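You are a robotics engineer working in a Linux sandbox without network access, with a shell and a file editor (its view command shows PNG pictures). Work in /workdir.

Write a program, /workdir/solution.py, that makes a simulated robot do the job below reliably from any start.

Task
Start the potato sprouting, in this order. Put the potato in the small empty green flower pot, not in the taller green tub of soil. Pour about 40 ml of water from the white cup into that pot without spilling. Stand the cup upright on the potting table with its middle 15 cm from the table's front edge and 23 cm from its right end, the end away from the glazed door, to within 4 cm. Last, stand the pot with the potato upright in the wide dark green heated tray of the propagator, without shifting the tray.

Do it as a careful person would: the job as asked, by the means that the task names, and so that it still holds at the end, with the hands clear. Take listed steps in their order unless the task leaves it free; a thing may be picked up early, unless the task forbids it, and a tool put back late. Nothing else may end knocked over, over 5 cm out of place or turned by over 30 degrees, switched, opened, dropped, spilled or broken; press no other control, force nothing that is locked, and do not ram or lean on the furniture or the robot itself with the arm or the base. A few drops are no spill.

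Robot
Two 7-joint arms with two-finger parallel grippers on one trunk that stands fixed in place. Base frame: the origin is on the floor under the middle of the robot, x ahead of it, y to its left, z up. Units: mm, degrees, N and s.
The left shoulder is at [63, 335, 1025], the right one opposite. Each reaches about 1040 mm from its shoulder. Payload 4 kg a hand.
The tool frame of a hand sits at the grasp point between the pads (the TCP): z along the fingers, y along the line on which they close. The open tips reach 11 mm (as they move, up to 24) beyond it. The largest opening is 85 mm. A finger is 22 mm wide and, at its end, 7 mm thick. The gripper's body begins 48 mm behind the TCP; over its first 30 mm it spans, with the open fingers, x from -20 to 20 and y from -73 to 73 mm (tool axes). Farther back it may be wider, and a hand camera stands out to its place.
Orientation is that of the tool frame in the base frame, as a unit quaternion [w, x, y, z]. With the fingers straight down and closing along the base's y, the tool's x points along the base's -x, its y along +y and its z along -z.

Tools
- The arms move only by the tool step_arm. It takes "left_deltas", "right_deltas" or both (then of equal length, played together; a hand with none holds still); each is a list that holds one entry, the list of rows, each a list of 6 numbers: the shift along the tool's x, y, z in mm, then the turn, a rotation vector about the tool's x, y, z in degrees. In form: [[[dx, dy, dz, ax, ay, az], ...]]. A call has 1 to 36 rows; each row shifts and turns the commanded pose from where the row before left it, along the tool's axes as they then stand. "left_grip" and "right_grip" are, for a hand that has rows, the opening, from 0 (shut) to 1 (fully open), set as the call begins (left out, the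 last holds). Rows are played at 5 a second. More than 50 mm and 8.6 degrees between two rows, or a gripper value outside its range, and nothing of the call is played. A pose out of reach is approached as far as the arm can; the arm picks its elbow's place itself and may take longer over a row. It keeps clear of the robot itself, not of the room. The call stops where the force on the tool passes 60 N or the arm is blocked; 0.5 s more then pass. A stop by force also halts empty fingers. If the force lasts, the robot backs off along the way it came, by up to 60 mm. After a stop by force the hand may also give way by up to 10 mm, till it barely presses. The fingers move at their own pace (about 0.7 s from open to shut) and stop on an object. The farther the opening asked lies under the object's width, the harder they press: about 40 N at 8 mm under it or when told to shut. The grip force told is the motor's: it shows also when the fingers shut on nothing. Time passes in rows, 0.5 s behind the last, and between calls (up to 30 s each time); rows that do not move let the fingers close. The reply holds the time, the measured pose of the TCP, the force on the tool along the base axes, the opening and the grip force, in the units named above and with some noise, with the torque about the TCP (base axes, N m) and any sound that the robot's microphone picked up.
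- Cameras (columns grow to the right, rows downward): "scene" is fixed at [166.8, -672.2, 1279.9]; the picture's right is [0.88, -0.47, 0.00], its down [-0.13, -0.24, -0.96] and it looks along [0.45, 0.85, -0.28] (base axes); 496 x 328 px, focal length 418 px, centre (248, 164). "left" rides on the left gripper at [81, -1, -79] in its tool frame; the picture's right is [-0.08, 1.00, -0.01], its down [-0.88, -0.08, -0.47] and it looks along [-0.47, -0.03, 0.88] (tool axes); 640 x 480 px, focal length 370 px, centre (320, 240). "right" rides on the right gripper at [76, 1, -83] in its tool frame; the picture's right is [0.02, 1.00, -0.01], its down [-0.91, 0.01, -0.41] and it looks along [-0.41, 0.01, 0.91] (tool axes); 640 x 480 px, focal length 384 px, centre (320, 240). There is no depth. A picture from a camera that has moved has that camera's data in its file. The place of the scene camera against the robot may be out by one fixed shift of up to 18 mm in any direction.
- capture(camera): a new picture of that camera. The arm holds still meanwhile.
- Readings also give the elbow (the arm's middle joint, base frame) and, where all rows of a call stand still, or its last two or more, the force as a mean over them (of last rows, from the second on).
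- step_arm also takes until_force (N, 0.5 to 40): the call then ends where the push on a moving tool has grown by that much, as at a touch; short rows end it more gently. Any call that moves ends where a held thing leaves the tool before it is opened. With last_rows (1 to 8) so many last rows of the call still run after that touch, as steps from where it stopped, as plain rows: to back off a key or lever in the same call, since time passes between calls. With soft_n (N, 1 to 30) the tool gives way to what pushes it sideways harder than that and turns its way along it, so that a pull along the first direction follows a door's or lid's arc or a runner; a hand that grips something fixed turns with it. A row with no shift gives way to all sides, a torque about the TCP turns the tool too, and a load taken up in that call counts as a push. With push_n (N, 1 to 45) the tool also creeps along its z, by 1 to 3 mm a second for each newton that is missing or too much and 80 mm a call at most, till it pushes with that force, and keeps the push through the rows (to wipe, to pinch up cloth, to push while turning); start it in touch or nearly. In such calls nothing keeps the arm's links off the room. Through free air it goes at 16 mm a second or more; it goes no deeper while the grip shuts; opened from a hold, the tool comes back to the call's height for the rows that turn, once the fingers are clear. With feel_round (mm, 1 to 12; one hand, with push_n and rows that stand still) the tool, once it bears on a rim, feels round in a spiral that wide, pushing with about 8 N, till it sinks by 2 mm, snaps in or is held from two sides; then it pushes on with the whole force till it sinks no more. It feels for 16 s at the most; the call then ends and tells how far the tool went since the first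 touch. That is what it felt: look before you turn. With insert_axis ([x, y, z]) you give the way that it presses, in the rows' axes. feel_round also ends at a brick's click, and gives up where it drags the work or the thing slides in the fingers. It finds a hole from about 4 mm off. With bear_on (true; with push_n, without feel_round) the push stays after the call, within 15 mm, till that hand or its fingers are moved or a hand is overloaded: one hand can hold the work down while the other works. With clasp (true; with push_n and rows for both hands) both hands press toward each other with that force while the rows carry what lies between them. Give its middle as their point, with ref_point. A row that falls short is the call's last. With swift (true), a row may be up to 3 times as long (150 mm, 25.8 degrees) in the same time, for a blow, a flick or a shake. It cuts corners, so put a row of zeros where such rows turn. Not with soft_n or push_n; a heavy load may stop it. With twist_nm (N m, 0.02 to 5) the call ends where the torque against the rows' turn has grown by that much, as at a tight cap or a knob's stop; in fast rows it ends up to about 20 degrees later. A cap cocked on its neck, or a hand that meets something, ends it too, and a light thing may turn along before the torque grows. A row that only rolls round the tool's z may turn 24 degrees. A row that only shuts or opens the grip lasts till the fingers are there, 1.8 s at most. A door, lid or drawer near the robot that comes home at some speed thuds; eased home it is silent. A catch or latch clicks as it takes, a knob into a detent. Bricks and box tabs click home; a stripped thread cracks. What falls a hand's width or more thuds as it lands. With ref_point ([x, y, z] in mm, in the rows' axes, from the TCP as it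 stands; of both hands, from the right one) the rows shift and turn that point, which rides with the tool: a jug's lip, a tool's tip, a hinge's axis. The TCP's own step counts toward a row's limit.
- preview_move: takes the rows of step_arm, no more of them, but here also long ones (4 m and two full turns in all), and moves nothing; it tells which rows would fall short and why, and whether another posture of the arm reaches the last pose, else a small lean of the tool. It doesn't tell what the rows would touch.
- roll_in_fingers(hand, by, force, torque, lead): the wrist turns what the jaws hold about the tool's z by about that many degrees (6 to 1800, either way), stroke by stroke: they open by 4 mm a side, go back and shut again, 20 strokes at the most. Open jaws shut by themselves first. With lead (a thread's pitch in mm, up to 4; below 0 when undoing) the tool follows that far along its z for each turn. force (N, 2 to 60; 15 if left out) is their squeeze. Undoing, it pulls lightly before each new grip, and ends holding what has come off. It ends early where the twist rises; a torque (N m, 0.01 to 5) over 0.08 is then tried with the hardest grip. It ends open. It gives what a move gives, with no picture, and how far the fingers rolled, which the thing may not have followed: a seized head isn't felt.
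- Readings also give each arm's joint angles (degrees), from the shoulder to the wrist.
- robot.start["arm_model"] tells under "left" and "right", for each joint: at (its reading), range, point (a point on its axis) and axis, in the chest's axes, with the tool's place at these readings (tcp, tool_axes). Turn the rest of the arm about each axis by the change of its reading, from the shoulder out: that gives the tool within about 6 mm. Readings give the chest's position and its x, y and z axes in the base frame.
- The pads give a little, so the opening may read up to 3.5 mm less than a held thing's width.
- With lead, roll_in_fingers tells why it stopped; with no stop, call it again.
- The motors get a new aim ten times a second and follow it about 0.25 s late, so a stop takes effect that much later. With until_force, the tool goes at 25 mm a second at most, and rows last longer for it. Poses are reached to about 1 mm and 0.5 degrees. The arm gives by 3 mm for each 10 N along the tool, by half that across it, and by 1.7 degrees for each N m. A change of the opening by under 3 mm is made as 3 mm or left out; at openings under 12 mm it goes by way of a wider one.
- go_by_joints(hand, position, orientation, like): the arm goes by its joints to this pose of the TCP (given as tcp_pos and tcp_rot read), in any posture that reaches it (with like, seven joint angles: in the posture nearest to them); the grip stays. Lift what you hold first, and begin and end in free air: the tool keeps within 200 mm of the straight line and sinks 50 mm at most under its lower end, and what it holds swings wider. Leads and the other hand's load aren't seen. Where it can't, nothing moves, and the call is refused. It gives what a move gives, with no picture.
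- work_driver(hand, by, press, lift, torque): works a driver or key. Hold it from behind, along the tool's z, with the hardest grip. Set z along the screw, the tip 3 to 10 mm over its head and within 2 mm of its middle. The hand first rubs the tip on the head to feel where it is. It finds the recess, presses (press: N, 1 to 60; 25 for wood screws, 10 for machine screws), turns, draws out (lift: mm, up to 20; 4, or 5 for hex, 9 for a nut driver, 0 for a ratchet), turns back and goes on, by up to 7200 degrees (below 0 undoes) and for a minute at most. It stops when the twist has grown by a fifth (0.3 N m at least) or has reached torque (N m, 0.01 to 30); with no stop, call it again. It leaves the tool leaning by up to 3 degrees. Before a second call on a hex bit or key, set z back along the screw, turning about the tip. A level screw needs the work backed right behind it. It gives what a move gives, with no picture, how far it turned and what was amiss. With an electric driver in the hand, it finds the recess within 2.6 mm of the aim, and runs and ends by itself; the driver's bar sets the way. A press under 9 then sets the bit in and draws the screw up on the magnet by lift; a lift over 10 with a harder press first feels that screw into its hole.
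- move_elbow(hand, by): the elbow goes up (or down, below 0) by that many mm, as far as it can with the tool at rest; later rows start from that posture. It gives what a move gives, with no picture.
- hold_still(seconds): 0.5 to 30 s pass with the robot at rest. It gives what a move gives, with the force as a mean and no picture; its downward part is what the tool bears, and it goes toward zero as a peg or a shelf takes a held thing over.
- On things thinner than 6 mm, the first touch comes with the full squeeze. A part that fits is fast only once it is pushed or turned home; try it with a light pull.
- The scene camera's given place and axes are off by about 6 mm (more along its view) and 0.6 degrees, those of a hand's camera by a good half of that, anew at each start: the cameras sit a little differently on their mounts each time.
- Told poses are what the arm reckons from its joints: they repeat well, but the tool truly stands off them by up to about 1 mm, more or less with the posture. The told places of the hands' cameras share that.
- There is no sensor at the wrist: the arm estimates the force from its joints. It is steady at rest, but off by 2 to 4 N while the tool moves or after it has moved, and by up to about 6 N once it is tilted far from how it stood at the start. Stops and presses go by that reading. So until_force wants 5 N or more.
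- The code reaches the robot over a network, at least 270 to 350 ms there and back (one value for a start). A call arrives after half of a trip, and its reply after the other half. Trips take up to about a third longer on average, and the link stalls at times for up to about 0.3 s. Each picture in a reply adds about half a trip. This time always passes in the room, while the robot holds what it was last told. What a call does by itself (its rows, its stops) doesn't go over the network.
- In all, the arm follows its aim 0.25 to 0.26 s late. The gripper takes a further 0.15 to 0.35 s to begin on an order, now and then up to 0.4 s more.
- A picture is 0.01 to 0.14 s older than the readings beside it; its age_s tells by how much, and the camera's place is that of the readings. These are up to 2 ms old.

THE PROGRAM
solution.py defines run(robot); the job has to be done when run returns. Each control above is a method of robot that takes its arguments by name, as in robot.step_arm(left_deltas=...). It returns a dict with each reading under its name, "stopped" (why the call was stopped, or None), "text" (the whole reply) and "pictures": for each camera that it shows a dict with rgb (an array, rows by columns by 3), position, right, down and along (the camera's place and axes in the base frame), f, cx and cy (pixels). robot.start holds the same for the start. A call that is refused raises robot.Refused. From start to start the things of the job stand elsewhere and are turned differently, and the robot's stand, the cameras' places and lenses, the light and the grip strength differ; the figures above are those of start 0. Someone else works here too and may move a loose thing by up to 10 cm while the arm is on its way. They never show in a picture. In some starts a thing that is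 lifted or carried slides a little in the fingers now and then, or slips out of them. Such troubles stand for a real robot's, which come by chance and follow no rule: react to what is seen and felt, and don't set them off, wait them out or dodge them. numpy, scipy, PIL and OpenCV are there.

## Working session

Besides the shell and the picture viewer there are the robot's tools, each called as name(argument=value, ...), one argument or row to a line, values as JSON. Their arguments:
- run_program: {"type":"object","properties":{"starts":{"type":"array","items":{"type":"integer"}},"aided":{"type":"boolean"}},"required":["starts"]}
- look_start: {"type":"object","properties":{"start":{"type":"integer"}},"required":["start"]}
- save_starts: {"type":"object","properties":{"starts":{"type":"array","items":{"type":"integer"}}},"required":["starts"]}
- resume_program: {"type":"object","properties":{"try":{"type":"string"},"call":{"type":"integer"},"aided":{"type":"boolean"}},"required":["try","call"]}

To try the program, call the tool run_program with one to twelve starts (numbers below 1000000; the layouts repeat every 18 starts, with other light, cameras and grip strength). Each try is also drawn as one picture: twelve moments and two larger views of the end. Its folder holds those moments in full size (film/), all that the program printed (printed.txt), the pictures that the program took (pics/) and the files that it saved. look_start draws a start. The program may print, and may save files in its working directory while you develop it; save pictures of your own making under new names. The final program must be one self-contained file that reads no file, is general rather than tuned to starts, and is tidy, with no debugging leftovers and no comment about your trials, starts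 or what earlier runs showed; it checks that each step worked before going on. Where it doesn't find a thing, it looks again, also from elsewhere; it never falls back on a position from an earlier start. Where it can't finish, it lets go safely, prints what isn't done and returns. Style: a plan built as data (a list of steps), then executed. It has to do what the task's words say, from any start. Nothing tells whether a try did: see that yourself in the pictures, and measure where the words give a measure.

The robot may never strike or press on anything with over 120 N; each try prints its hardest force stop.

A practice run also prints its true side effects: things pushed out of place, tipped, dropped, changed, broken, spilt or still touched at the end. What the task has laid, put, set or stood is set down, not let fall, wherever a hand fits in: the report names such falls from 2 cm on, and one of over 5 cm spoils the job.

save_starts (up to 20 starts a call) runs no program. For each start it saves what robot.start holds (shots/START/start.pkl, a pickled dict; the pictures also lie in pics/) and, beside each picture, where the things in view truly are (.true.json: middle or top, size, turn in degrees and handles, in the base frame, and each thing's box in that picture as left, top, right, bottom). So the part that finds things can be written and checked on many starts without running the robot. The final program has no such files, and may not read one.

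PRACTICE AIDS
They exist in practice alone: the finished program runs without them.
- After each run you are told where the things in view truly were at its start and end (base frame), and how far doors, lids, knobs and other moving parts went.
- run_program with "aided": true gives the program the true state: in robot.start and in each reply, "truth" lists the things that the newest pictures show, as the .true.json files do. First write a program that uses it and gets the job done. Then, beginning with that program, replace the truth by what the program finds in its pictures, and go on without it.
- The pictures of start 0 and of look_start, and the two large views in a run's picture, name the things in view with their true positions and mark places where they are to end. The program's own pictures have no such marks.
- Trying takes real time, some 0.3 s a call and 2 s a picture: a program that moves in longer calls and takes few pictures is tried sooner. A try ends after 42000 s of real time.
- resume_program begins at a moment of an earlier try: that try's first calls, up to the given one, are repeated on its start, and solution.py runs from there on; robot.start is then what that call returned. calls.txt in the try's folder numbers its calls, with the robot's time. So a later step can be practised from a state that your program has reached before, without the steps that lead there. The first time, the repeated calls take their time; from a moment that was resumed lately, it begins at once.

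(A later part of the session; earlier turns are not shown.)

```bash
cd /workdir && ls dev runs && cat dev/make.sh dev/pt.sh dev/pourtest.py && cat dev/p3_job.py
```

```text
dev:
base.py
debug.py
e1.py
e2.py
e3.py
inhand.py
make.sh
mont.py
p1_vision.py
p2_arm.py
p3_job.py
pourtest.py
pt.sh
show.py
tr.py
util.py
vis0.py

runs:
002_start0
004_start0
005_start0
006_start0
007_start0
008_start1
009_start1
010_start1
010_start2
010_start3
011_start2
012_start2
013_start2
014_start2
015_start4
015_start5
015_start6
015_start7
016_start4
#!/bin/sh
cd /workdir; cat dev/p1_vision.py dev/p2_arm.py dev/p3_job.py > solution.py
[ "$1" = final ] || cat dev/debug.py >> solution.py
python -c "import solution" && rm -rf __pycache__
#!/bin/sh
cd /workdir; cat dev/p1_vision.py dev/p2_arm.py dev/p3_job.py > solution.py; sed "s/TEST/$1/" dev/pourtest.py >> solution.py

def run(robot):
    global calibrate
    calibrate = lambda v: (None, 1.0)
    arm = Arm(robot, 'left')
    def truth(n): return [t for t in arm.readings['truth'] if t['name'] == n][0]
    def potnow(): return Thing(POT, Pose(np.array(truth('nursery pot')['centre']) - 36 * UP))
    arm.hold(Thing(CUP, Pose(arm.pose.outer([-6, 0, 10.3]) - 35 * UP)))
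    home = arm.aim; pot = potnow()
    def pose(tilt, along=0, side=0, margin=10, pot=pot):
        cup, ahead = arm.carried(home), towards(hand_angles(home)[0] + LIP_ASIDE)
        wall = np.radians(tilt + 5)
        lip = pot.on_axis(1) + along * ahead + side * np.cross(UP, ahead) + (margin + min((pot.radius + along) / np.tan(wall), cup.height * np.cos(wall))) * UP
        return Pose(lip, turn(tilt * np.cross(UP, ahead))) @ Pose(-cup.radius * ahead, swing(cup.pose.axes[:, 2], UP)) @ home.shifted(-cup.on_axis(1))
    def go(first, last, rate, **k):
        arm.move(*[pose(t, **k) for t in np.linspace(0, first, 7)], mm=15, degrees=4)
        arm.move(*[pose(t, **k) for t in np.linspace(first, last, int((last - first) / rate) + 1)[1:]], degrees=8)
        arm.view()
        arm.call('hold_still', seconds=3)
        arm.move(*[pose(t, **k) for t in np.linspace(last, 0, 12)[1:]], home, mm=15, degrees=8)
    TEST
    arm.view(); print(arm.readings['clock'], pot.at, potnow().at)


# ---------------------------------------------------------------- the bench

BENCH_HEIGHT = 900.0   # a first guess, from which the cameras measure the true height
LOOSE = (POTATO, POT, CUP)
LOOKOUTS = ((480, 200, 18), (480, -50, 18), (440, -160, -25), (400, 60, 0))   # x, y, heading for the left hand


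class Bench:
    """What is known of the table and the things on it, and how to look and move among them."""

    def __init__(self):
        self.height, self.corner_view, self.things = BENCH_HEIGHT, None, {}
        self.water = []   # the ml in the cup, each time it was gauged

    def obstacles(self, ignoring):
        fittings = [Thing(kind, self.things[TRAY].pose) for kind in FITTINGS if TRAY in self.things]
        return [thing for kind, thing in self.things.items() if kind not in (*ignoring, TRAY)] + fittings

    def clearance(self, arm, poses, opening=None, ignoring=()):
        """The least room that the hand and its load have at any of these poses, up to 30 mm."""
        hand = hand_points(opening or arm.opening)
        room = min(30.0, 3 * (min(pose.outer(hand)[:, 2].min() for pose in poses) - self.height))
        if arm.load:
            hand, ignoring = np.vstack([hand, arm.load.points]), (*ignoring, arm.load.kind)
        points = np.vstack([pose.outer(hand) for pose in poses])
        for thing in self.obstacles(ignoring):
            close = ((points > thing.points.min(0) - 30) & (points < thing.points.max(0) + 30)).all(1)
            if close.any():
                room = min(room, thing.gap(points[close]))
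        return room

    def route(self, arm, goal):
        """The lowest way to a pose that keeps clear of things."""
        start, ways = arm.aim, []
        swings_round = np.linalg.norm(turn_vector(start.axes.T @ goal.axes)) > 90
        for rise in (None, 0, 25, 48, 75, 105, 140):
            top = max(start.at[2], goal.at[2]) + (rise or 0)
            first, last = (pose if rise is None else pose.shifted((top - pose.at[2]) * UP) for pose in (start, goal))
            ways.append([first, arm.halfway(first, last), last, goal] if swings_round else [first, last, goal])
        rooms = [self.clearance(arm, [start, *subdivide(start, way, 15, 10)]) for way in ways]
        enough = min(max(rooms) - 2, 16 if arm.load else 28)
        return next(way for way, room in zip(ways, rooms) if room >= enough)

    def travel(self, arm, goal):
        mm, degrees = (15, 4) if arm.load else (35, 8)
        arm.move(*self.route(arm, goal), mm=mm, degrees=degrees)
        arm.raise_elbow()

    def easiest(self, arm, options):
        """Of (cost, way) pairs, the cheapest way that the arm can get to and follow."""
        for _, way in sorted(options, key=lambda option: option[0])[:12]:
            if arm.can_follow(self.route(arm, way[0]) + way[1:]):
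                return way
        raise Setback(f"the {arm.side} arm has no clear way there")

    def look(self, arm):
        """A view from this hand with its load left out; a load that has slid is found afresh."""
        view = arm.view()
        if arm.load:
            held = arm.carried()
            seen = fit(held, [view], [12, 12, 12, 0, 0, 0, 0])
            if seen.match > 0.6 and np.linalg.norm(seen.at - held.at) > 1.5 * held.kind.slack:
                arm.hold(fit(seen, [view], [6, 6, 6, 3, 3, 3, 0]))
            view.cover(arm.carried().points)
        return view

    def notice(self, view, kind, within):
        """Tell whether the view shows this thing within so far of its last place, and note where."""
        last, thing = self.things.get(kind), None
        if last:
            thing = best_of(view, kind, [last.pose])
        if within and not (thing and thing.match > 0.85):
            near = np.r_[(last.at if last else view.tool.at)[:2], self.height]
            thing = best_of(view, kind, guesses(view, kind, near, within) + ([thing.pose] if thing else []))
        if thing:
            self.things[kind] = thing
        return thing is not None

    def still_there(self, view, thing):
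        return self.notice(view, thing.kind, 0) and apart(self.things[thing.kind].at, thing.at) < 8

    def sees(self, arm, kind, within=130):
        """Look for a thing from where the hand is, and keep track of the loose things round it."""
        view = self.look(arm)
        for other in LOOSE:
            standing = other in self.things and not (arm.load and arm.load.kind is other)
            if other is not kind and standing and view.shows(self.things[other].points) > 0.8:
                self.notice(view, other, 130)
        return self.notice(view, kind, within)

    def lookouts(self, arm):
        """Poses from which a hand overlooks the table; a cup or pot in it stays upright."""
        lean = hand_angles(arm.aim)[1] if arm.load and arm.load.kind is not POTATO else 37
        return [hand_pose([x, y * arm.outward, self.height + 300], heading * arm.outward, lean)
                for x, y, heading in LOOKOUTS]

    def search(self, arm, kind):
        for pose in sorted(self.lookouts(arm), key=lambda pose: apart(pose.at, self.things[kind].at)):
            self.travel(arm, pose)
            if self.sees(arm, kind, within=440):
                return
        raise Setback(f"the {kind.name} is nowhere to be seen on the table")

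    def find(self, arm, kind):
        if not self.sees(arm, kind):
            self.search(arm, kind)
        return self.things[kind]

    def close_in(self, arm, kind, pose_for):
        """Bring the hand to the pose that goes with a thing, until it sees the thing still there."""
        for _ in range(5):
            expected = self.things[kind]
            self.travel(arm, pose_for(self, arm, expected))
            if not self.sees(arm, kind):
                self.search(arm, kind)
            elif apart(self.things[kind].at, expected.at) < 12:
                return self.things[kind]
        raise Setback(f"the {kind.name} is not where it seemed to be")


def crowding(room):
    """The cost of having only so much room."""
    return ((30 - room) / 16) ** 4


# ---------------------------------------------------------------- looking round

def rest(bench, arm):
    """Wait high over the arm's own end of the table."""
    bench.travel(arm, hand_pose([470, 410 * arm.outward, bench.height + 320], 0, 15))


def limber_up(bench, arm):
    if abs(arm.reading("joint angles")[2]) > 70 and not arm.load:
        rest(bench, arm)
        arm.unwind()


def view_corner(bench, arm):
    """Keep a view of the table's front right corner."""
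    rest(bench, arm)
    for pose in [arm.aim.shifted(by) for by in ([0, 0, 0], [30, 100, 0], [-70, -40, 0])]:
        bench.travel(arm, pose)
        bench.corner_view = arm.view()
        if table_corner(bench.corner_view, bench.height):
            return rest(bench, arm)
    bench.corner_view = None


def corner_seen(bench, arm):
    return bench.corner_view is not None


def survey(bench, arm):
    """Find the things on the table, and its height from two views of the pot."""
    views, of_pot = [], []
    for pose in bench.lookouts(arm):
        bench.travel(arm, pose)
        views.append(arm.view())
        if bench.notice(views[-1], POT, 280):
            of_pot.append(views[-1])
        if len(of_pot) < 2:
            continue
        pot = fit(bench.things[POT], of_pot[-2:], [30, 30, 40, 0, 0, 0, 0.03])
        if pot.match < 0.7:
            continue
        bench.height, bench.things = pot.at[2], {POT: pot}
        for kind in (POTATO, CUP, TRAY, CLAY_POT, TUB):
            seen = [(view, best_of(view, kind, guesses(view, kind, pot.at + [80, 100, 0], 360))) for view in views]
            rated = [(likeness(view, thing) * view.shows(thing.points), thing) for view, thing in seen if thing]
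            if rated:
                bench.things[kind] = max(rated, key=lambda pair: pair[0])[1]
        if all_found(bench, arm):
            return


def all_found(bench, arm):
    return all(kind in bench.things for kind in (*LOOSE, TRAY))


# ---------------------------------------------------------------- taking and standing things

@dataclass
class Hold:
    """How to grip a kind of thing: at which share of its height, how far beyond the TCP, and leaning how."""
    share: float
    beyond: float
    width: float
    leans: tuple
    opening: float = FULLY_OPEN


HOLDS = {POTATO: Hold(0.5, 14.5, 51, (27, 15, 0, -15), opening=74),
         CUP: Hold(0.6, 4, 64, (50, 44, 36)),
         POT: Hold(0.61, 9, 74, (42, 34, 26))}
STAND_OFF = 80.0


def grasp_of(thing, axes):
    hold = HOLDS[thing.kind]
    return backed(Pose(thing.on_axis(hold.share), axes), hold.beyond)


def approach_to(bench, arm, thing):
    """The pose from which the hand best goes straight in on a thing."""
    hold, options = HOLDS[thing.kind], []
    for askew, lean in product(range(0, 360, 15), hold.leans):
        grasp = grasp_of(thing, hand_pose(thing.at, heading_of(thing.pose.axes[:, 0]) + askew, lean).axes)
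        way = [backed(grasp, STAND_OFF), backed(grasp, 30), grasp]
        cost = max(map(arm.strain, way)) + (hold.leans[0] - lean) / 30
        if thing.kind is POTATO:
            cost += 4 * np.sin(np.radians(askew)) ** 2
        else:
            cost += (arm.bearing(grasp)[1] / 90) ** 2
        room = bench.clearance(arm, way, hold.opening, ignoring=[thing.kind]) if cost < 8 else 0
        if room > 2:
            options.append((cost + crowding(room), way))
    return bench.easiest(arm, options)[0]


def take(bench, arm, kind):
    """Grip a thing and lift it a little, unless the hand has it already."""
    if arm.load:
        return
    hold = HOLDS[kind]
    limber_up(bench, arm)
    arm.grip(hold.opening)
    thing = bench.close_in(arm, kind, approach_to)
    for short in (40, 0):
        grasp = grasp_of(thing, arm.aim.axes)
        arm.move(backed(grasp, short + 25), backed(grasp, short))
        if not bench.still_there(arm.view(), thing):
            raise Setback(f"the {kind.name} is not in front of the fingers")
        thing = bench.things[kind]
    arm.grip(hold.width * thing.size - 7)
    if not arm.squeezing:
        raise Setback(f"the fingers did not get hold of the {kind.name}")
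    bench.notice(arm.view(), kind, 0)
    arm.hold(bench.things[kind])
    arm.move(arm.aim.shifted(20 * UP), mm=6)
    bench.look(arm)


def upright_at(arm, foot, heading):
    """The hand's pose that has its load upright with its foot at a point."""
    axes = hand_pose(foot, heading, hand_angles(arm.aim)[1]).axes
    axes = swing(axes @ arm.load.pose.axes[:, 2], UP) @ axes
    return Pose(foot - axes @ arm.load.pose.at, axes)


def draw_back(bench, arm):
    """Open an empty hand and take it away from the things on the table."""
    if not arm.load:
        arm.grip(FULLY_OPEN)
        if arm.aim.at[2] < bench.height + 130:
            arm.move(backed(arm.aim, STAND_OFF + 10))


def load_stands(bench, arm, foot):
    """Whether the load rests upright on what is under it, with the hand not pressing on it."""
    arm.call("hold_still", seconds=1.0)
    pressing = arm.reading("mean force")[2] > 12
    bench.look(arm)
    return not pressing and arm.carried().pose.tilt < 7 and abs(arm.carried().at[2] - foot[2]) < 7


def set_down(bench, arm, foot):
    """Carry the load to above a point, lower it until it stands, and let go."""
    options = []
    for heading in range(-90, 91, 15):
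        pose = upright_at(arm, foot, heading)
        way = [pose.shifted(20 * UP), pose, backed(pose, STAND_OFF + 10)]
        room = bench.clearance(arm, way[:2], FULLY_OPEN)
        options.append((max(map(arm.strain, way)) + (arm.bearing(pose)[1] / 90) ** 2 + crowding(room), way))
    above = bench.easiest(arm, options)[0]
    bench.travel(arm, above)
    bench.look(arm)
    for _ in range(3):
        pose = upright_at(arm, foot, hand_angles(above)[0])
        arm.move(pose.shifted(12 * UP), mm=8)
        arm.lower_onto(pose)
        if load_stands(bench, arm, foot):
            break
    bench.things[arm.load.kind], arm.load = replace(arm.load, pose=Pose(foot)), None
    draw_back(bench, arm)


def cup_place(bench):
    return table_corner(bench.corner_view, bench.height).outer([CUP_FROM_FRONT, CUP_FROM_RIGHT, 0])


def tray_floor(bench):
    return bench.things[TRAY].at + 4 * UP


def stand(bench, arm, place):
    set_down(bench, arm, place(bench))


def stands_at(bench, arm, kind, place, within):
    return not arm.load and apart(bench.find(arm, kind).at, place(bench)) < within


# ---------------------------------------------------------------- potting

def in_mouth(arm, pot, axes):
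    """The hand's pose that has the potato in the pot's mouth and the fingertips just above the rim."""
    potato = axes @ arm.load.on_axis(0.5)
    tips = (hand_points(arm.opening) @ axes.T)[:, 2].min()
    return Pose(pot.on_axis(1) - [potato[0], potato[1], tips - 1.5], axes)


def above_mouth(bench, arm, pot):
    """A pose above the pot with the potato's length sloping, so that it slides in and does not jam."""
    options = []
    for heading, lean in product(range(-120, 91, 15), range(-15, 16, 5)):
        pose = in_mouth(arm, pot, hand_pose(pot.at, heading, lean).axes)
        way = [pose.shifted(50 * UP), pose]
        slope = np.degrees(np.arcsin(abs(arm.carried(pose).pose.axes[2, 0])))
        cost = arm.strain(pose) + (arm.bearing(pose)[1] / 90) ** 2 + abs(lean) / 20 + max(25 - slope, 0) / 15
        if cost < 5:
            options.append((cost + crowding(bench.clearance(arm, way, ignoring=[POT])), way))
    return bench.easiest(arm, options)[0]


def put_in_pot(bench, arm):
    pot = bench.close_in(arm, POT, above_mouth)
    pose = in_mouth(arm, pot, arm.aim.axes)
    arm.move(pose.shifted(30 * UP), pose.shifted(12 * UP), mm=8)
    arm.play([pose], 1.5, 2.0, until_force=6)
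    if not bench.still_there(bench.look(arm), pot):
        arm.move(pose.shifted(50 * UP))
        raise Setback("the pot is not under the potato")
    bench.things[POTATO], arm.load = replace(arm.load, pose=pot.pose), None
    arm.grip(arm.opening + 5)
    arm.grip(arm.opening - 8)
    arm.move(arm.aim.shifted(60 * UP), mm=10)


def over_pot(bench, arm, pot):
    heading = heading_of(pot.at - arm.shoulder)
    return hand_pose(pot.at + 150 * UP - 35 * towards(heading), heading, 25)


def potted(bench, arm):
    """Look down into the pot for the potato."""
    if arm.load:
        return False
    pot = bench.close_in(arm, POT, over_pot)
    if not holds_potato(arm.view(), pot):
        return False
    bench.things.pop(POTATO, None)
    return True


def potted_in_tray(bench, arm):
    return stands_at(bench, arm, POT, tray_floor, 60) and holds_potato(arm.view(), bench.things[POT])


# ---------------------------------------------------------------- pouring

LIP_ASIDE = 30.0   # the cup is tipped this far to the left of the hand's heading


def pouring_pose(arm, pot, upright, tilt):
    """The hand's pose that tips the cup out of an upright pose, with its lip low over the pot's middle."""
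    cup, ahead = arm.carried(upright), towards(hand_angles(upright)[0] + LIP_ASIDE)
    wall = np.radians(tilt + 5)
    lip = pot.on_axis(1) + (10 + min(pot.radius / np.tan(wall), cup.height * np.cos(wall))) * UP
    righted = Pose(-cup.radius * ahead, swing(cup.pose.axes[:, 2], UP)) @ upright.shifted(-cup.on_axis(1))
    return Pose(lip, turn(tilt * np.cross(UP, ahead))) @ righted


def beside_pot(bench, arm, pot):
    """A pose from which the camera sees the pot beyond the cup and the arm can go on to pour."""
    options = []
    for heading in range(-80, 71, 15):
        way = [pouring_pose(arm, pot, upright_at(arm, pot.at, heading), tilt) for tilt in (0, 30, 55, 80)]
        way.insert(0, way[0].shifted(-60 * towards(heading)))
        options.append((max(map(arm.strain, way)) + crowding(bench.clearance(arm, way, ignoring=[POT])), way))
    return bench.easiest(arm, options)[0]


def tip_cup(bench, arm, pot, first, last):
    """Tip the cup a degree at a time, for as long as it sits fast and the pot is seen under it; then right it."""
    upright, cup = arm.aim, arm.load
    arm.move(*[pouring_pose(arm, pot, upright, tilt) for tilt in np.linspace(0, first, 7)], mm=10, degrees=3)
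    for tilt in np.linspace(first, last, int(last - first) + 2).tolist() + [last] * 3:
        arm.move(pouring_pose(arm, pot, upright, tilt))
        if not bench.still_there(bench.look(arm), pot) or arm.load is not cup:
            break
    arm.move(*[pouring_pose(arm, pot, upright, less) for less in np.linspace(tilt, 0, 12)[1:]], mm=15, degrees=8)


def pour(bench, arm):
    """Tip the cup until it can keep no more than should stay in it; gauge it before and after."""
    for _ in range(5):
        pot = bench.close_in(arm, POT, beside_pot)
        ml, cup = gauge(arm.view(), arm.carried())
        if not (ml or bench.water):
            raise Setback("no water is to be seen in the cup")
        arm.hold(cup)
        bench.water.append(ml)
        if watered(bench, arm) or not ml:
            return
        stays = bench.water[0] - WATER_ML
        tip_cup(bench, arm, pot, tilt_that_leaves(ml, cup) - 3, tilt_that_leaves(stays, cup) + 1.5)


def watered(bench, arm):
    return bool(bench.water) and bench.water[0] - bench.water[-1] > WATER_ML - 4


# ---------------------------------------------------------------- the plan

@dataclass
class Step:
    """Actions, and the check that they worked; each is a function of bench and arm, with further arguments."""
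    title: str
    hand: str
    actions: list
    check: tuple


WATER_ML, CUP_FROM_FRONT, CUP_FROM_RIGHT = 40.0, 150.0, 230.0
ATTEMPTS = 5

PLAN = [
    Step("find the table's front right corner", "right", [(view_corner,)], (corner_seen,)),
    Step("find the things on the table", "left", [(survey,)], (all_found,)),
    Step("put the potato in the pot", "left", [(take, POTATO), (put_in_pot,)], (potted,)),
    Step("pour the water into the pot", "left", [(take, CUP), (pour,)], (watered,)),
    Step("stand the cup at its place", "left", [(take, CUP), (stand, cup_place)], (stands_at, CUP, cup_place, 12)),
    Step("stand the pot in the tray", "right", [(take, POT), (stand, tray_floor)], (potted_in_tray,)),
]


def attempt(bench, arm, *actions):
    """Do some actions and give the last one's result; after a setback, free the hand and give None."""
    try:
        return [action(bench, arm, *arguments) for action, *arguments in actions][-1]
    except Setback as setback:
        print(f"Setback: {setback}.")
        with suppress(Setback):
            draw_back(bench, arm)
        return None


def carry_out(step, bench, arm):
    for _ in range(ATTEMPTS):
        attempt(bench, arm, *step.actions)
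        if attempt(bench, arm, step.check):
            return True
    return False


def withdraw(bench, arm):
    """Put back whatever the hand still holds, and take it out of the way."""
    if arm.load:
        attempt(bench, arm, (set_down, bench.things[arm.load.kind].at))
    if not arm.load:
        attempt(bench, arm, (rest,))


def run(robot):
    bench, arms = Bench(), {side: Arm(robot, side) for side in ("left", "right")}
    to_do = list(PLAN)
    while to_do:
        arm = arms[to_do[0].hand]
        if not carry_out(to_do[0], bench, arm):
            withdraw(bench, arm)
            print("Not done:", "; ".join(step.title for step in to_do))
            return
        print("Done:", to_do.pop(0).title)
        if not to_do or to_do[0].hand != arm.side:
            withdraw(bench, arm)
```

```bash
cd /workdir && cat dev/p1_vision.py
```

```text
"""Pot the potato, water it, put the cup aside and stand the pot in the propagator.

Lengths are in mm, angles in degrees and places in the base frame unless said otherwise.
"""
from contextlib import suppress
from dataclasses import dataclass, field, replace
from itertools import product

import cv2
import numpy as np
from scipy import ndimage
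from scipy.optimize import brentq, least_squares, minimize
from scipy.spatial import ConvexHull
from scipy.spatial.transform import Rotation

UP = np.array([0.0, 0.0, 1.0])


# ---------------------------------------------------------------- geometry

def turn(vector):
    """The matrix of a rotation vector."""
    return Rotation.from_rotvec(np.asarray(vector, float), degrees=True).as_matrix()


def turn_vector(matrix):
    return Rotation.from_matrix(matrix).as_rotvec(degrees=True)


def swing(direction, onto):
    """The least turn that takes one direction onto another."""
    return Rotation.align_vectors([onto], [direction])[0].as_matrix()


def towards(heading):
    return np.array([np.cos(np.radians(heading)), np.sin(np.radians(heading)), 0.0])


def heading_of(vector):
    return float(np.degrees(np.arctan2(vector[1], vector[0])))


def wrap(angle):
    return (angle + 180.0) % 360.0 - 180.0


def apart(a, b):
    """Distance in plan."""
    return float(np.linalg.norm((np.asarray(a) - b)[:2]))


@dataclass
class Pose:
    at: np.ndarray
    axes: np.ndarray = field(default_factory=lambda: np.eye(3))

    def __matmul__(self, other):
        return Pose(self.outer(other.at), self.axes @ other.axes)

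    def inverse(self):
        return Pose(-self.at @ self.axes, self.axes.T)

    def outer(self, points):
        """Points of this frame in the frame that holds it."""
        return np.asarray(points, float) @ self.axes.T + self.at

    def inner(self, points):
        return (np.asarray(points, float) - self.at) @ self.axes

    def shifted(self, by):
        return Pose(self.at + by, self.axes)

    @property
    def tilt(self):
        return float(np.degrees(np.arccos(np.clip(self.axes[2, 2], -1, 1))))


def ring(height, radius, count=48):
    angle = np.linspace(0, 2 * np.pi, count, endpoint=False)
    return np.stack([radius * np.cos(angle), radius * np.sin(angle), np.full(count, height)], -1)


def box_corners(low, high):
    return np.array(list(product(*zip(low, high))), float)


def finger_boxes(opening):
    """The two fingers as boxes (low corner, high corner) in the tool frame."""
    y = opening / 2
    tip = np.sqrt(57.0 ** 2 - (y - 5.2) ** 2) - 32.0
    finger = [((-11, y, tip - 38), (11, y + 7, tip)),
              ((-8, y, tip - 44), (8, y + 14, tip - 11)),
              ((-14, y, tip - 62), (14, y + 18, tip - 37)),
              ((-19, y - 4, tip - 100), (19, y + 31, tip - 45))]
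    return finger + [((lo[0], -hi[1], lo[2]), (hi[0], -lo[1], hi[2])) for lo, hi in finger]


def hand_points(opening):
    """Points all over the fingers, palm, camera and wrist, in the tool frame."""
    boxes = finger_boxes(opening) + [((-20, -40, -78), (20, 40, -48)), ((30, -30, -125), (108, 30, -62))]
    grids = [list(product(*np.linspace(low, high, 4).T)) for low, high in boxes]
    return np.vstack(grids + [ring(z, 46, 16) for z in range(-80, -360, -25)])


def hand_pose(at, heading, lean):
    """The fingers lean from straight down toward the heading, with the camera on their upper side."""
    return Pose(np.array(at, float), turn(heading * UP) @ turn([0, -lean, 0]) @ np.diag([1.0, -1.0, -1.0]))


def hand_angles(pose):
    heading = heading_of(np.cross(UP, pose.axes[:, 1]))
    return heading, heading_of([-pose.axes[2, 2], pose.axes[:, 2] @ towards(heading)])


def backed(pose, by):
    return pose.shifted(-by * pose.axes[:, 2])


def subdivide(start, way, mm, degrees):
    """Poses along a way, no farther apart than this."""
    for goal in way:
        shift, spin = goal.at - start.at, turn_vector(start.axes.T @ goal.axes)
        count = int(np.ceil(max(np.linalg.norm(shift) / mm, np.linalg.norm(spin) / degrees) - 1e-6))
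        for share in np.linspace(0, 1, count + 1)[1:]:
            yield Pose(start.at + share * shift, start.axes @ turn(share * spin))
        start = goal


# ---------------------------------------------------------------- pictures

class View:
    """A hand camera's picture, with the camera's place and colour cast corrected."""

    def __init__(self, picture, tool, opening, mount=None, gain=1.0):
        axes = np.column_stack([picture[k] for k in ("right", "down", "along")])
        self.camera = Pose(np.array(picture["position"], float), axes) @ (mount or Pose(np.zeros(3)))
        self.tool = tool
        self.focal = picture["f"]
        self.centre = np.array([picture["cx"], picture["cy"]]) - 0.5
        self.rgb = (picture["rgb"] * gain).astype(np.float32)
        self.free = np.ones(self.rgb.shape[:2], np.float32)
        for box in finger_boxes(opening):
            self.cover(tool.outer(box_corners(*box)))

    def project(self, points):
        seen = self.camera.inner(points)
        return self.centre + self.focal * seen[..., :2] / np.maximum(seen[..., 2:], 1.0)

    def cover(self, points):
        """Leave out the part of the picture that a body with these corners hides."""
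        hull = cv2.convexHull(self.project(points).round().astype(np.int32))
        cv2.fillConvexPoly(self.free, hull, 0)
        cv2.polylines(self.free, [hull], True, 0, 7)

    def shows(self, points):
        """The share of these points that is in plain sight."""
        return float(sample(self.free, self.project(points)).mean())

    def pixels_per_mm(self, point):
        return self.focal / max(self.camera.inner(point)[2], 30.0)

    def shade(self, colour, blur=0.8):
        return cv2.GaussianBlur(colour(*cv2.split(self.rgb)).astype(np.float32), (0, 0), blur)


def sample(image, pixels):
    return ndimage.map_coordinates(image, [pixels[..., 1], pixels[..., 0]], order=1)


def climb(score, start, steps):
    """The point near the start at which a score is highest."""
    for _ in range(2):
        options = {"initial_simplex": np.vstack([start, start + np.diag(steps)]), "xatol": 0.01, "fatol": 0.01}
        start = minimize(lambda x: -score(x), start, method="Nelder-Mead", options=options).x
    return start


def pad_edges(inset):
    """Points along the edges of the pale sides of the open finger pads, in the tool frame."""
    inner, outer, back = 44.05 + inset, 49.25 - inset, -26.3 + inset
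    edge = [(inner, z) for z in np.linspace(-24, 4, 10)] + [(outer, z) for z in np.linspace(-24, -2, 10)]
    edge += [(y, back) for y in np.linspace(45, 48.3, 6)]
    return np.array([(11.0, side * y, z) for side in (-1, 1) for y, z in edge])


def calibrate(view):
    """How a camera truly sits on its bracket, and its white balance, from the fingers it sees."""
    pale = view.shade(lambda r, g, b: np.minimum(np.minimum(r, g), b), 1.0)

    def pixels(inset, shift, roll):
        seen = (view.camera.inner(view.tool.outer(pad_edges(inset))) - shift) @ turn(roll * UP)
        return view.project(view.camera.outer(seen))

    def contrast(gap, shift, roll):
        return sample(pale, pixels(gap, shift, roll)) - sample(pale, pixels(-gap, shift, roll))

    shifts = np.array(list(product(range(-10, 11), range(-10, 11), range(-18, 19))), float)
    best = np.r_[shifts[np.clip(contrast(1.0, shifts[:, None], 0.0), -30, 50).mean(1).argmax()], 0.0]
    best = climb(lambda x: contrast(0.3, x[:3], x[3]).mean(), best, [0.4] * 4)
    grey = np.array([np.median(sample(plane, pixels(2.0, best[:3], best[3]))) for plane in cv2.split(view.rgb)])
    return Pose(best[:3], turn(best[3] * UP)), np.array([0.965, 1.0, 1.04]) * grey.mean() / grey


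# ---------------------------------------------------------------- things

class Kind:
    """The shape and colour of a sort of thing; its frame has the origin on the table under it.

    colour is a function of red, green and blue that is higher on the thing than round it, by about
    contrast. hue gives the ranges of log(red / green) and log(green / blue) on it. yaws are the turns
    to try when searching, and slack is how far its true outline may lie from that of the points.
    """

    def __init__(self, name, points, colour=None, contrast=20.0, hue=None, yaws=(0,), slack=1.5):
        self.name, self.points, self.colour, self.contrast = name, points, colour, contrast
        self.hue, self.yaws, self.slack = hue, yaws, slack
        self.faces = np.unique(ConvexHull(points).equations.round(4), axis=0)


@dataclass
class Thing:
    kind: Kind
    pose: Pose
    size: float = 1.0
    match: float = 0.0

    @property
    def at(self):
        return self.pose.at

    @property
    def points(self):
        return self.pose.outer(self.kind.points * self.size)

    @property
    def height(self):
        return self.kind.points[:, 2].max() * self.size

    @property
    def radius(self):
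        return np.hypot(*self.kind.points[:, :2].T).max() * self.size

    def on_axis(self, share):
        """The point at this share of its height."""
        return self.pose.outer(share * self.height * UP)

    def gap(self, points):
        """How far the nearest of these points is outside the thing, at least."""
        inner, faces = self.pose.inner(points) / self.size, self.kind.faces
        return float((inner @ faces[:, :3].T + faces[:, 3]).max(1).min() * self.size)


def lathe(*profile, count=48):
    return np.vstack([ring(height, radius, count) for height, radius in profile])


def green(r, g, b):
    return g - r


def dark_green(r, g, b):
    return 100 * np.clip(np.log((g + 10) / (r + 10)), 0, 0.25)


def white(r, g, b):
    return np.minimum(r, b) - 0.5 * np.maximum(r, g)


def yellow(r, g, b):
    return np.minimum(r, g) - 0.85 * b


def red(r, g, b):
    return r - 1.3 * g


def brown(r, g, b):
    return np.clip((np.log((r + 10) / (b + 10)) - 0.1) / 0.2, 0, 1)


BALL = lathe(*[(1 - np.cos(a), np.sin(a)) for a in np.linspace(0.1, np.pi - 0.1, 11)], count=24)
# The tray's back wall is higher than the others, which from the front looks like a deeper tray.
BASIN = np.vstack([ring(0, 8, 16) + corner for corner in box_corners((-98, -172, 0), (123, 172, 49))])

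POTATO = Kind("potato", BALL * [32.5, 26, 24], yellow, 20, ((-0.05, 0.4), (0.2, 1.3)), (0, 45, 90, 135), 2.5)
POT = Kind("pot", lathe((0, 27.2), (30, 32.6), (58, 37.8), (72, 39.7)), green, 30, ((-3, -0.4), (0.3, 2)))
CUP = Kind("cup", lathe((0, 25), (1, 26.8), (3, 27.8), (36, 30.7), (70.3, 33.9)), white, 40,
           ((-0.15, 0.12), (-0.2, 0.15)))
TRAY = Kind("tray", BASIN, dark_green, 20, ((-1.2, -0.2), (0.05, 0.8)), range(-15, 16, 3), 4.0)
CLAY_POT = Kind("clay pot", lathe((0, 41), (87, 57), (108, 60)), red, 25, ((0.4, 2), (0, 1.5)), slack=2.5)
TUB = Kind("tub", lathe((0, 44), (120, 52)), green, 30, ((-3, -0.3), (0.2, 2)), slack=2.5)

# Parts of the propagator to keep clear of, in the frame of its tray.
FITTINGS = (Kind("front wall", box_corners((-107, -181, 0), (-100, 181, 49))),
            Kind("back wall", box_corners((100, -181, 0), (107, 181, 75))),
            Kind("left wall", box_corners((-107, 174, 0), (107, 181, 49))),
            Kind("right wall", box_corners((-107, -181, 0), (107, -174, 49))),
            Kind("dial", box_corners((-135, 83, 0), (-100, 117, 42))),
            Kind("grow light", box_corners((-55, -185, 315), (135, 185, 360))))


def outline(view, thing, count=90):
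    """Even samples round a thing's outline: weights over its points, and outward normals in the picture."""
    pixels = view.project(thing.points)
    first = cv2.convexHull(pixels.astype(np.float32), returnPoints=False).ravel()
    second = np.roll(first, -1)
    sides = pixels[second] - pixels[first]
    lengths = np.linalg.norm(sides, axis=1) + 1e-9
    ends = np.cumsum(lengths)
    along = (np.arange(count) + 0.5) * ends[-1] / count
    side = np.searchsorted(ends, along)
    share = (ends[side] - along) / lengths[side]
    weights = np.zeros((count, len(pixels)))
    weights[np.arange(count), first[side]] = share
    weights[np.arange(count), second[side]] += 1 - share
    return weights, sides[side][:, ::-1] * [1, -1] / lengths[side, None]


def edges_near(view, shade, thing, reach):
    """Where the thing's colour ends within reach of its outline, for the part that is in plain sight."""
    weights, normals = outline(view, thing)
    pixels = view.project(weights @ thing.points)
    span = max(2.5, reach * view.pixels_per_mm(thing.points.mean(0)))
    offsets = np.arange(-span, span + 0.01, 0.25)
    lines = pixels[:, None] + offsets[:, None] * normals[:, None]
    inside, outside = lines - normals[:, None], lines + normals[:, None]
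    clear = np.minimum(sample(view.free, inside), sample(view.free, outside)) > 0.99
    fall = (sample(shade, inside) - sample(shade, outside)) * clear
    best = (fall * (1 - 0.4 * (offsets / span) ** 2)).argmax(1)
    rows = np.arange(len(best))
    in_sight = clear[:, len(offsets) // 2]
    strong = in_sight & (fall[rows, best] > 3.0)
    return weights[strong], normals[strong], lines[rows, best][strong], in_sight


def fit(thing, views, leeway, reaches=(14, 8, 4, 2)):
    """Move a thing until its outline lies on the edges in the views.

    leeway tells how far each of x, y, z, the turns about them and the size may be from the guess.
    The result's match is the share of the outline in sight that lies on an edge.
    """
    leeway, slack = np.array(leeway, float), thing.kind.slack
    loose = leeway > 0
    shades = [view.shade(thing.kind.colour) for view in views]

    def moved(amounts):
        change = np.zeros(7)
        change[loose] = amounts * leeway[loose]
        pose = Pose(thing.at + change[:3], turn(change[3:6]) @ thing.pose.axes)
        return Thing(thing.kind, pose, thing.size + change[6])

    def misses(amounts, found):
        points = moved(amounts).points
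        return [((view.project(weights @ points) - pixels) * normals).sum(1) / view.pixels_per_mm(points.mean(0))
                for view, (weights, normals, pixels, _) in zip(views, found)]

    amounts = np.zeros(loose.sum())
    for reach in np.maximum(reaches, 1.5 * slack):
        found = [edges_near(view, shade, moved(amounts), reach) for view, shade in zip(views, shades)]
        amounts = least_squares(lambda a: np.concatenate(misses(a, found) + [np.tile(a / 4, 16)]), amounts,
                                loss="cauchy", f_scale=reach / 4, max_nfev=12).x
    found = [edges_near(view, shade, moved(amounts), 4 * slack) for view, shade in zip(views, shades)]
    shares = [(np.abs(miss) < slack).sum() / max(in_sight.sum(), 0.4 * len(in_sight))
              for miss, (*_, in_sight) in zip(misses(amounts, found), found)]
    return replace(moved(amounts), match=float(min(shares)))


def square_grid(half, pitch):
    steps = np.arange(-(half // pitch), half // pitch + 1) * pitch
    return np.array([(x, y, 0.0) for x, y in product(steps, steps)])


def guesses(view, kind, near, within, count=4):
    """The poses near a point on the table at which the view looks most like this kind of thing."""
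    shade = np.where(view.free > 0, view.shade(kind.colour, 1.5), np.nan)
    shade[[0, -1]] = shade[:, [0, -1]] = np.nan
    band = 3 + np.ptp(kind.points[:, 0]) // 40
    offsets, found = square_grid(40, band), []

    def shade_at(pixels):
        pixels = np.clip(pixels + 0.5, 0, np.array(shade.shape[::-1]) - 1).astype(int)
        return shade[pixels[..., 1], pixels[..., 0]]

    for cell, yaw in product(square_grid(within + 39, 80), kind.yaws):
        thing = Thing(kind, Pose(near + cell, turn(yaw * UP)))
        if view.shows(thing.on_axis(0.5) + offsets) == 0:
            continue
        weights, normals = outline(view, thing, 32)
        pixels = view.project(weights @ thing.points + offsets[:, None])
        step = normals * band * view.pixels_per_mm(thing.on_axis(0.5))
        falls = np.tanh((shade_at(pixels - step) - shade_at(pixels + step)) / kind.contrast)
        scores = np.nansum(falls, 1) / np.maximum(np.isfinite(falls).sum(1), 20)
        found.append((scores.max(), thing.pose.shifted(offsets[scores.argmax()])))
    poses = []
    for score, pose in sorted(found, key=lambda pair: -pair[0]):
        if score > 0.3 and len(poses) < count and all(apart(pose.at, other.at) > 25 for other in poses):
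            poses.append(pose)
    return poses


def stands_out(view, thing):
    """By how much a thing differs from its surroundings; zero if it is out of sight or its hue is wrong."""
    weights, normals = outline(view, thing)
    pixels = view.project(weights @ thing.points)
    step = normals * max(2.0, 1.5 * thing.kind.slack * view.pixels_per_mm(thing.points.mean(0)))
    clear = np.minimum(sample(view.free, pixels - step), sample(view.free, pixels + step)) > 0.99
    if clear.mean() < 0.3:
        return 0.0
    inside, outside = (np.array([sample(plane, (pixels + side * step)[clear]) for plane in cv2.split(view.rgb)])
                       for side in (-1, 1))
    hues = np.median(-np.diff(np.log(inside + 2), axis=0), axis=1)
    if not all(low < hue < high for hue, (low, high) in zip(hues, thing.kind.hue)):
        return 0.0
    return float(np.quantile(thing.kind.colour(*inside) - thing.kind.colour(*outside), 0.25))


def likeness(view, thing):
    """Above zero if the view bears the thing out; the higher, the better."""
    contrast = stands_out(view, thing) / thing.kind.contrast
    plausible = thing.match > 0.65 and abs(thing.size - 1) < 0.15 and contrast > 0.4
    return (thing.match + 0.3 * min(contrast, 2.0)) * plausible


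def best_of(view, kind, poses, size=None):
    """The upright thing of this kind that the view shows at about one of these poses, or None."""
    leeway = [30, 30, 0, 0, 0, 60 * (len(kind.yaws) > 1), 0.03 * (size is None)]
    things = [fit(Thing(kind, pose, size or 1.0), [view], leeway) for pose in poses]
    best = max(things, key=lambda thing: likeness(view, thing), default=None)
    return best if best and likeness(view, best) > 0 else None


def holds_potato(view, pot):
    """Whether a view down into the pot shows something brown in it."""
    disc = np.vstack([ring(45, radius, 4 * radius) for radius in range(2, 24, 2)])
    r, g, b = (sample(plane, view.project(pot.pose.outer(disc))) for plane in cv2.split(view.rgb))
    return ((r > 0.9 * g) & (r > 1.2 * b + 4)).mean() > 0.2


def table_corner(view, height):
    """The table's front right corner, with x toward the back and y along the front edge, or None."""
    shade, steps, best = view.shade(brown, 1.2), np.arange(-300, 301, 2.0), (0.0, None)
    grid = square_grid(300, 2).reshape(len(steps), len(steps), 3)
    for yaw in np.arange(-15, 15.1, 0.5):
        frame = Pose(np.r_[view.camera.at[:2], height], turn(yaw * UP))
        pixels = view.project(frame.outer(grid))
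        plan = np.where(sample(view.free, pixels) > 0.99, sample(shade, pixels), np.nan)
        front, end = (np.nansum(np.gradient(plan, axis=axis), 1 - axis) for axis in (0, 1))
        i, j = front.argmax(), end.argmax()
        if min(front[i], end[j]) > 8 and front[i] + end[j] > best[0] and np.nanmean(plan[i:i + 100, j:j + 100]) > 0.7:
            best = front[i] + end[j], frame @ Pose(np.array([steps[i], steps[j], 0.0]))
    return best[1]


# ---------------------------------------------------------------- water

CUP_FLOOR, CUP_RIM = 3.2, 70.3


def bore(height):
    """The inner radius of a cup of size 1."""
    return 25.8 + 7.2 * (height - CUP_FLOOR) / (CUP_RIM - CUP_FLOOR)


def water_below(level, tilt=0.0):
    """The ml in a cup of size 1 whose axis meets the water's surface at this height."""
    height = np.linspace(CUP_FLOOR, CUP_RIM, 800)
    dry = np.clip((height - level) / (bore(height) * np.tan(np.radians(tilt)) + 1e-6), -1, 1)
    area = bore(height) ** 2 * (np.arccos(dry) - dry * np.sqrt(1 - dry ** 2))
    return area.mean() * (CUP_RIM - CUP_FLOOR) / 1000


def tilt_that_leaves(ml, cup):
    def excess(tilt):
        return water_below(CUP_RIM - bore(CUP_RIM) * np.tan(np.radians(tilt)), tilt) * cup.size ** 3 - ml

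    return brentq(excess, 0, 85) if ml > 1 else 86.0


def gauge(view, cup):
    """The ml in a cup that is seen from above, and the cup with its axis set through the water's middle.

    The water shows as a disc that is bluer than the cup's wall; it looks larger the higher it stands.
    """
    blue = view.shade(lambda r, g, b: np.log((b + 10) / (r + 10)), 1.0)
    light = view.shade(lambda r, g, b: np.log(r + g + b + 30), 0.7)
    circle, mouth = ring(0, cup.size, 60), cup.on_axis(1)

    def middle(disc):
        return cup.pose.outer(disc * UP * cup.size) + disc * [1, 1, 0]

    def steps(shade, disc, gap):
        inside, outside = (view.project(middle(disc) + circle * (bore(disc[..., 2:]) + by)) for by in (-gap, gap))
        return (sample(shade, inside) - sample(shade, outside)) * sample(view.free, outside)

    def edge(disc):
        return np.tanh(10 * steps(blue, disc, 0.6)).mean() + np.tanh(3 * np.abs(steps(light, disc, 0.3))).mean()

    discs = np.vstack([square_grid(8, 1.0) + level * UP for level in range(4, 56, 2)])
    disc = discs[np.tanh(10 * steps(blue, discs[:, None], 1.0)).mean(1).argmax()]
    disc = climb(edge, disc, [0.5, 0.5, 1.5])
    if np.median(steps(blue, disc, 1.0)) < 0.04:
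        return 0.0, cup
    axes = swing(cup.pose.axes[:, 2], mouth - middle(disc)) @ cup.pose.axes
    return water_below(disc[2]) * cup.size ** 3, replace(cup, pose=Pose(mouth - cup.height * axes[:, 2], axes))
```

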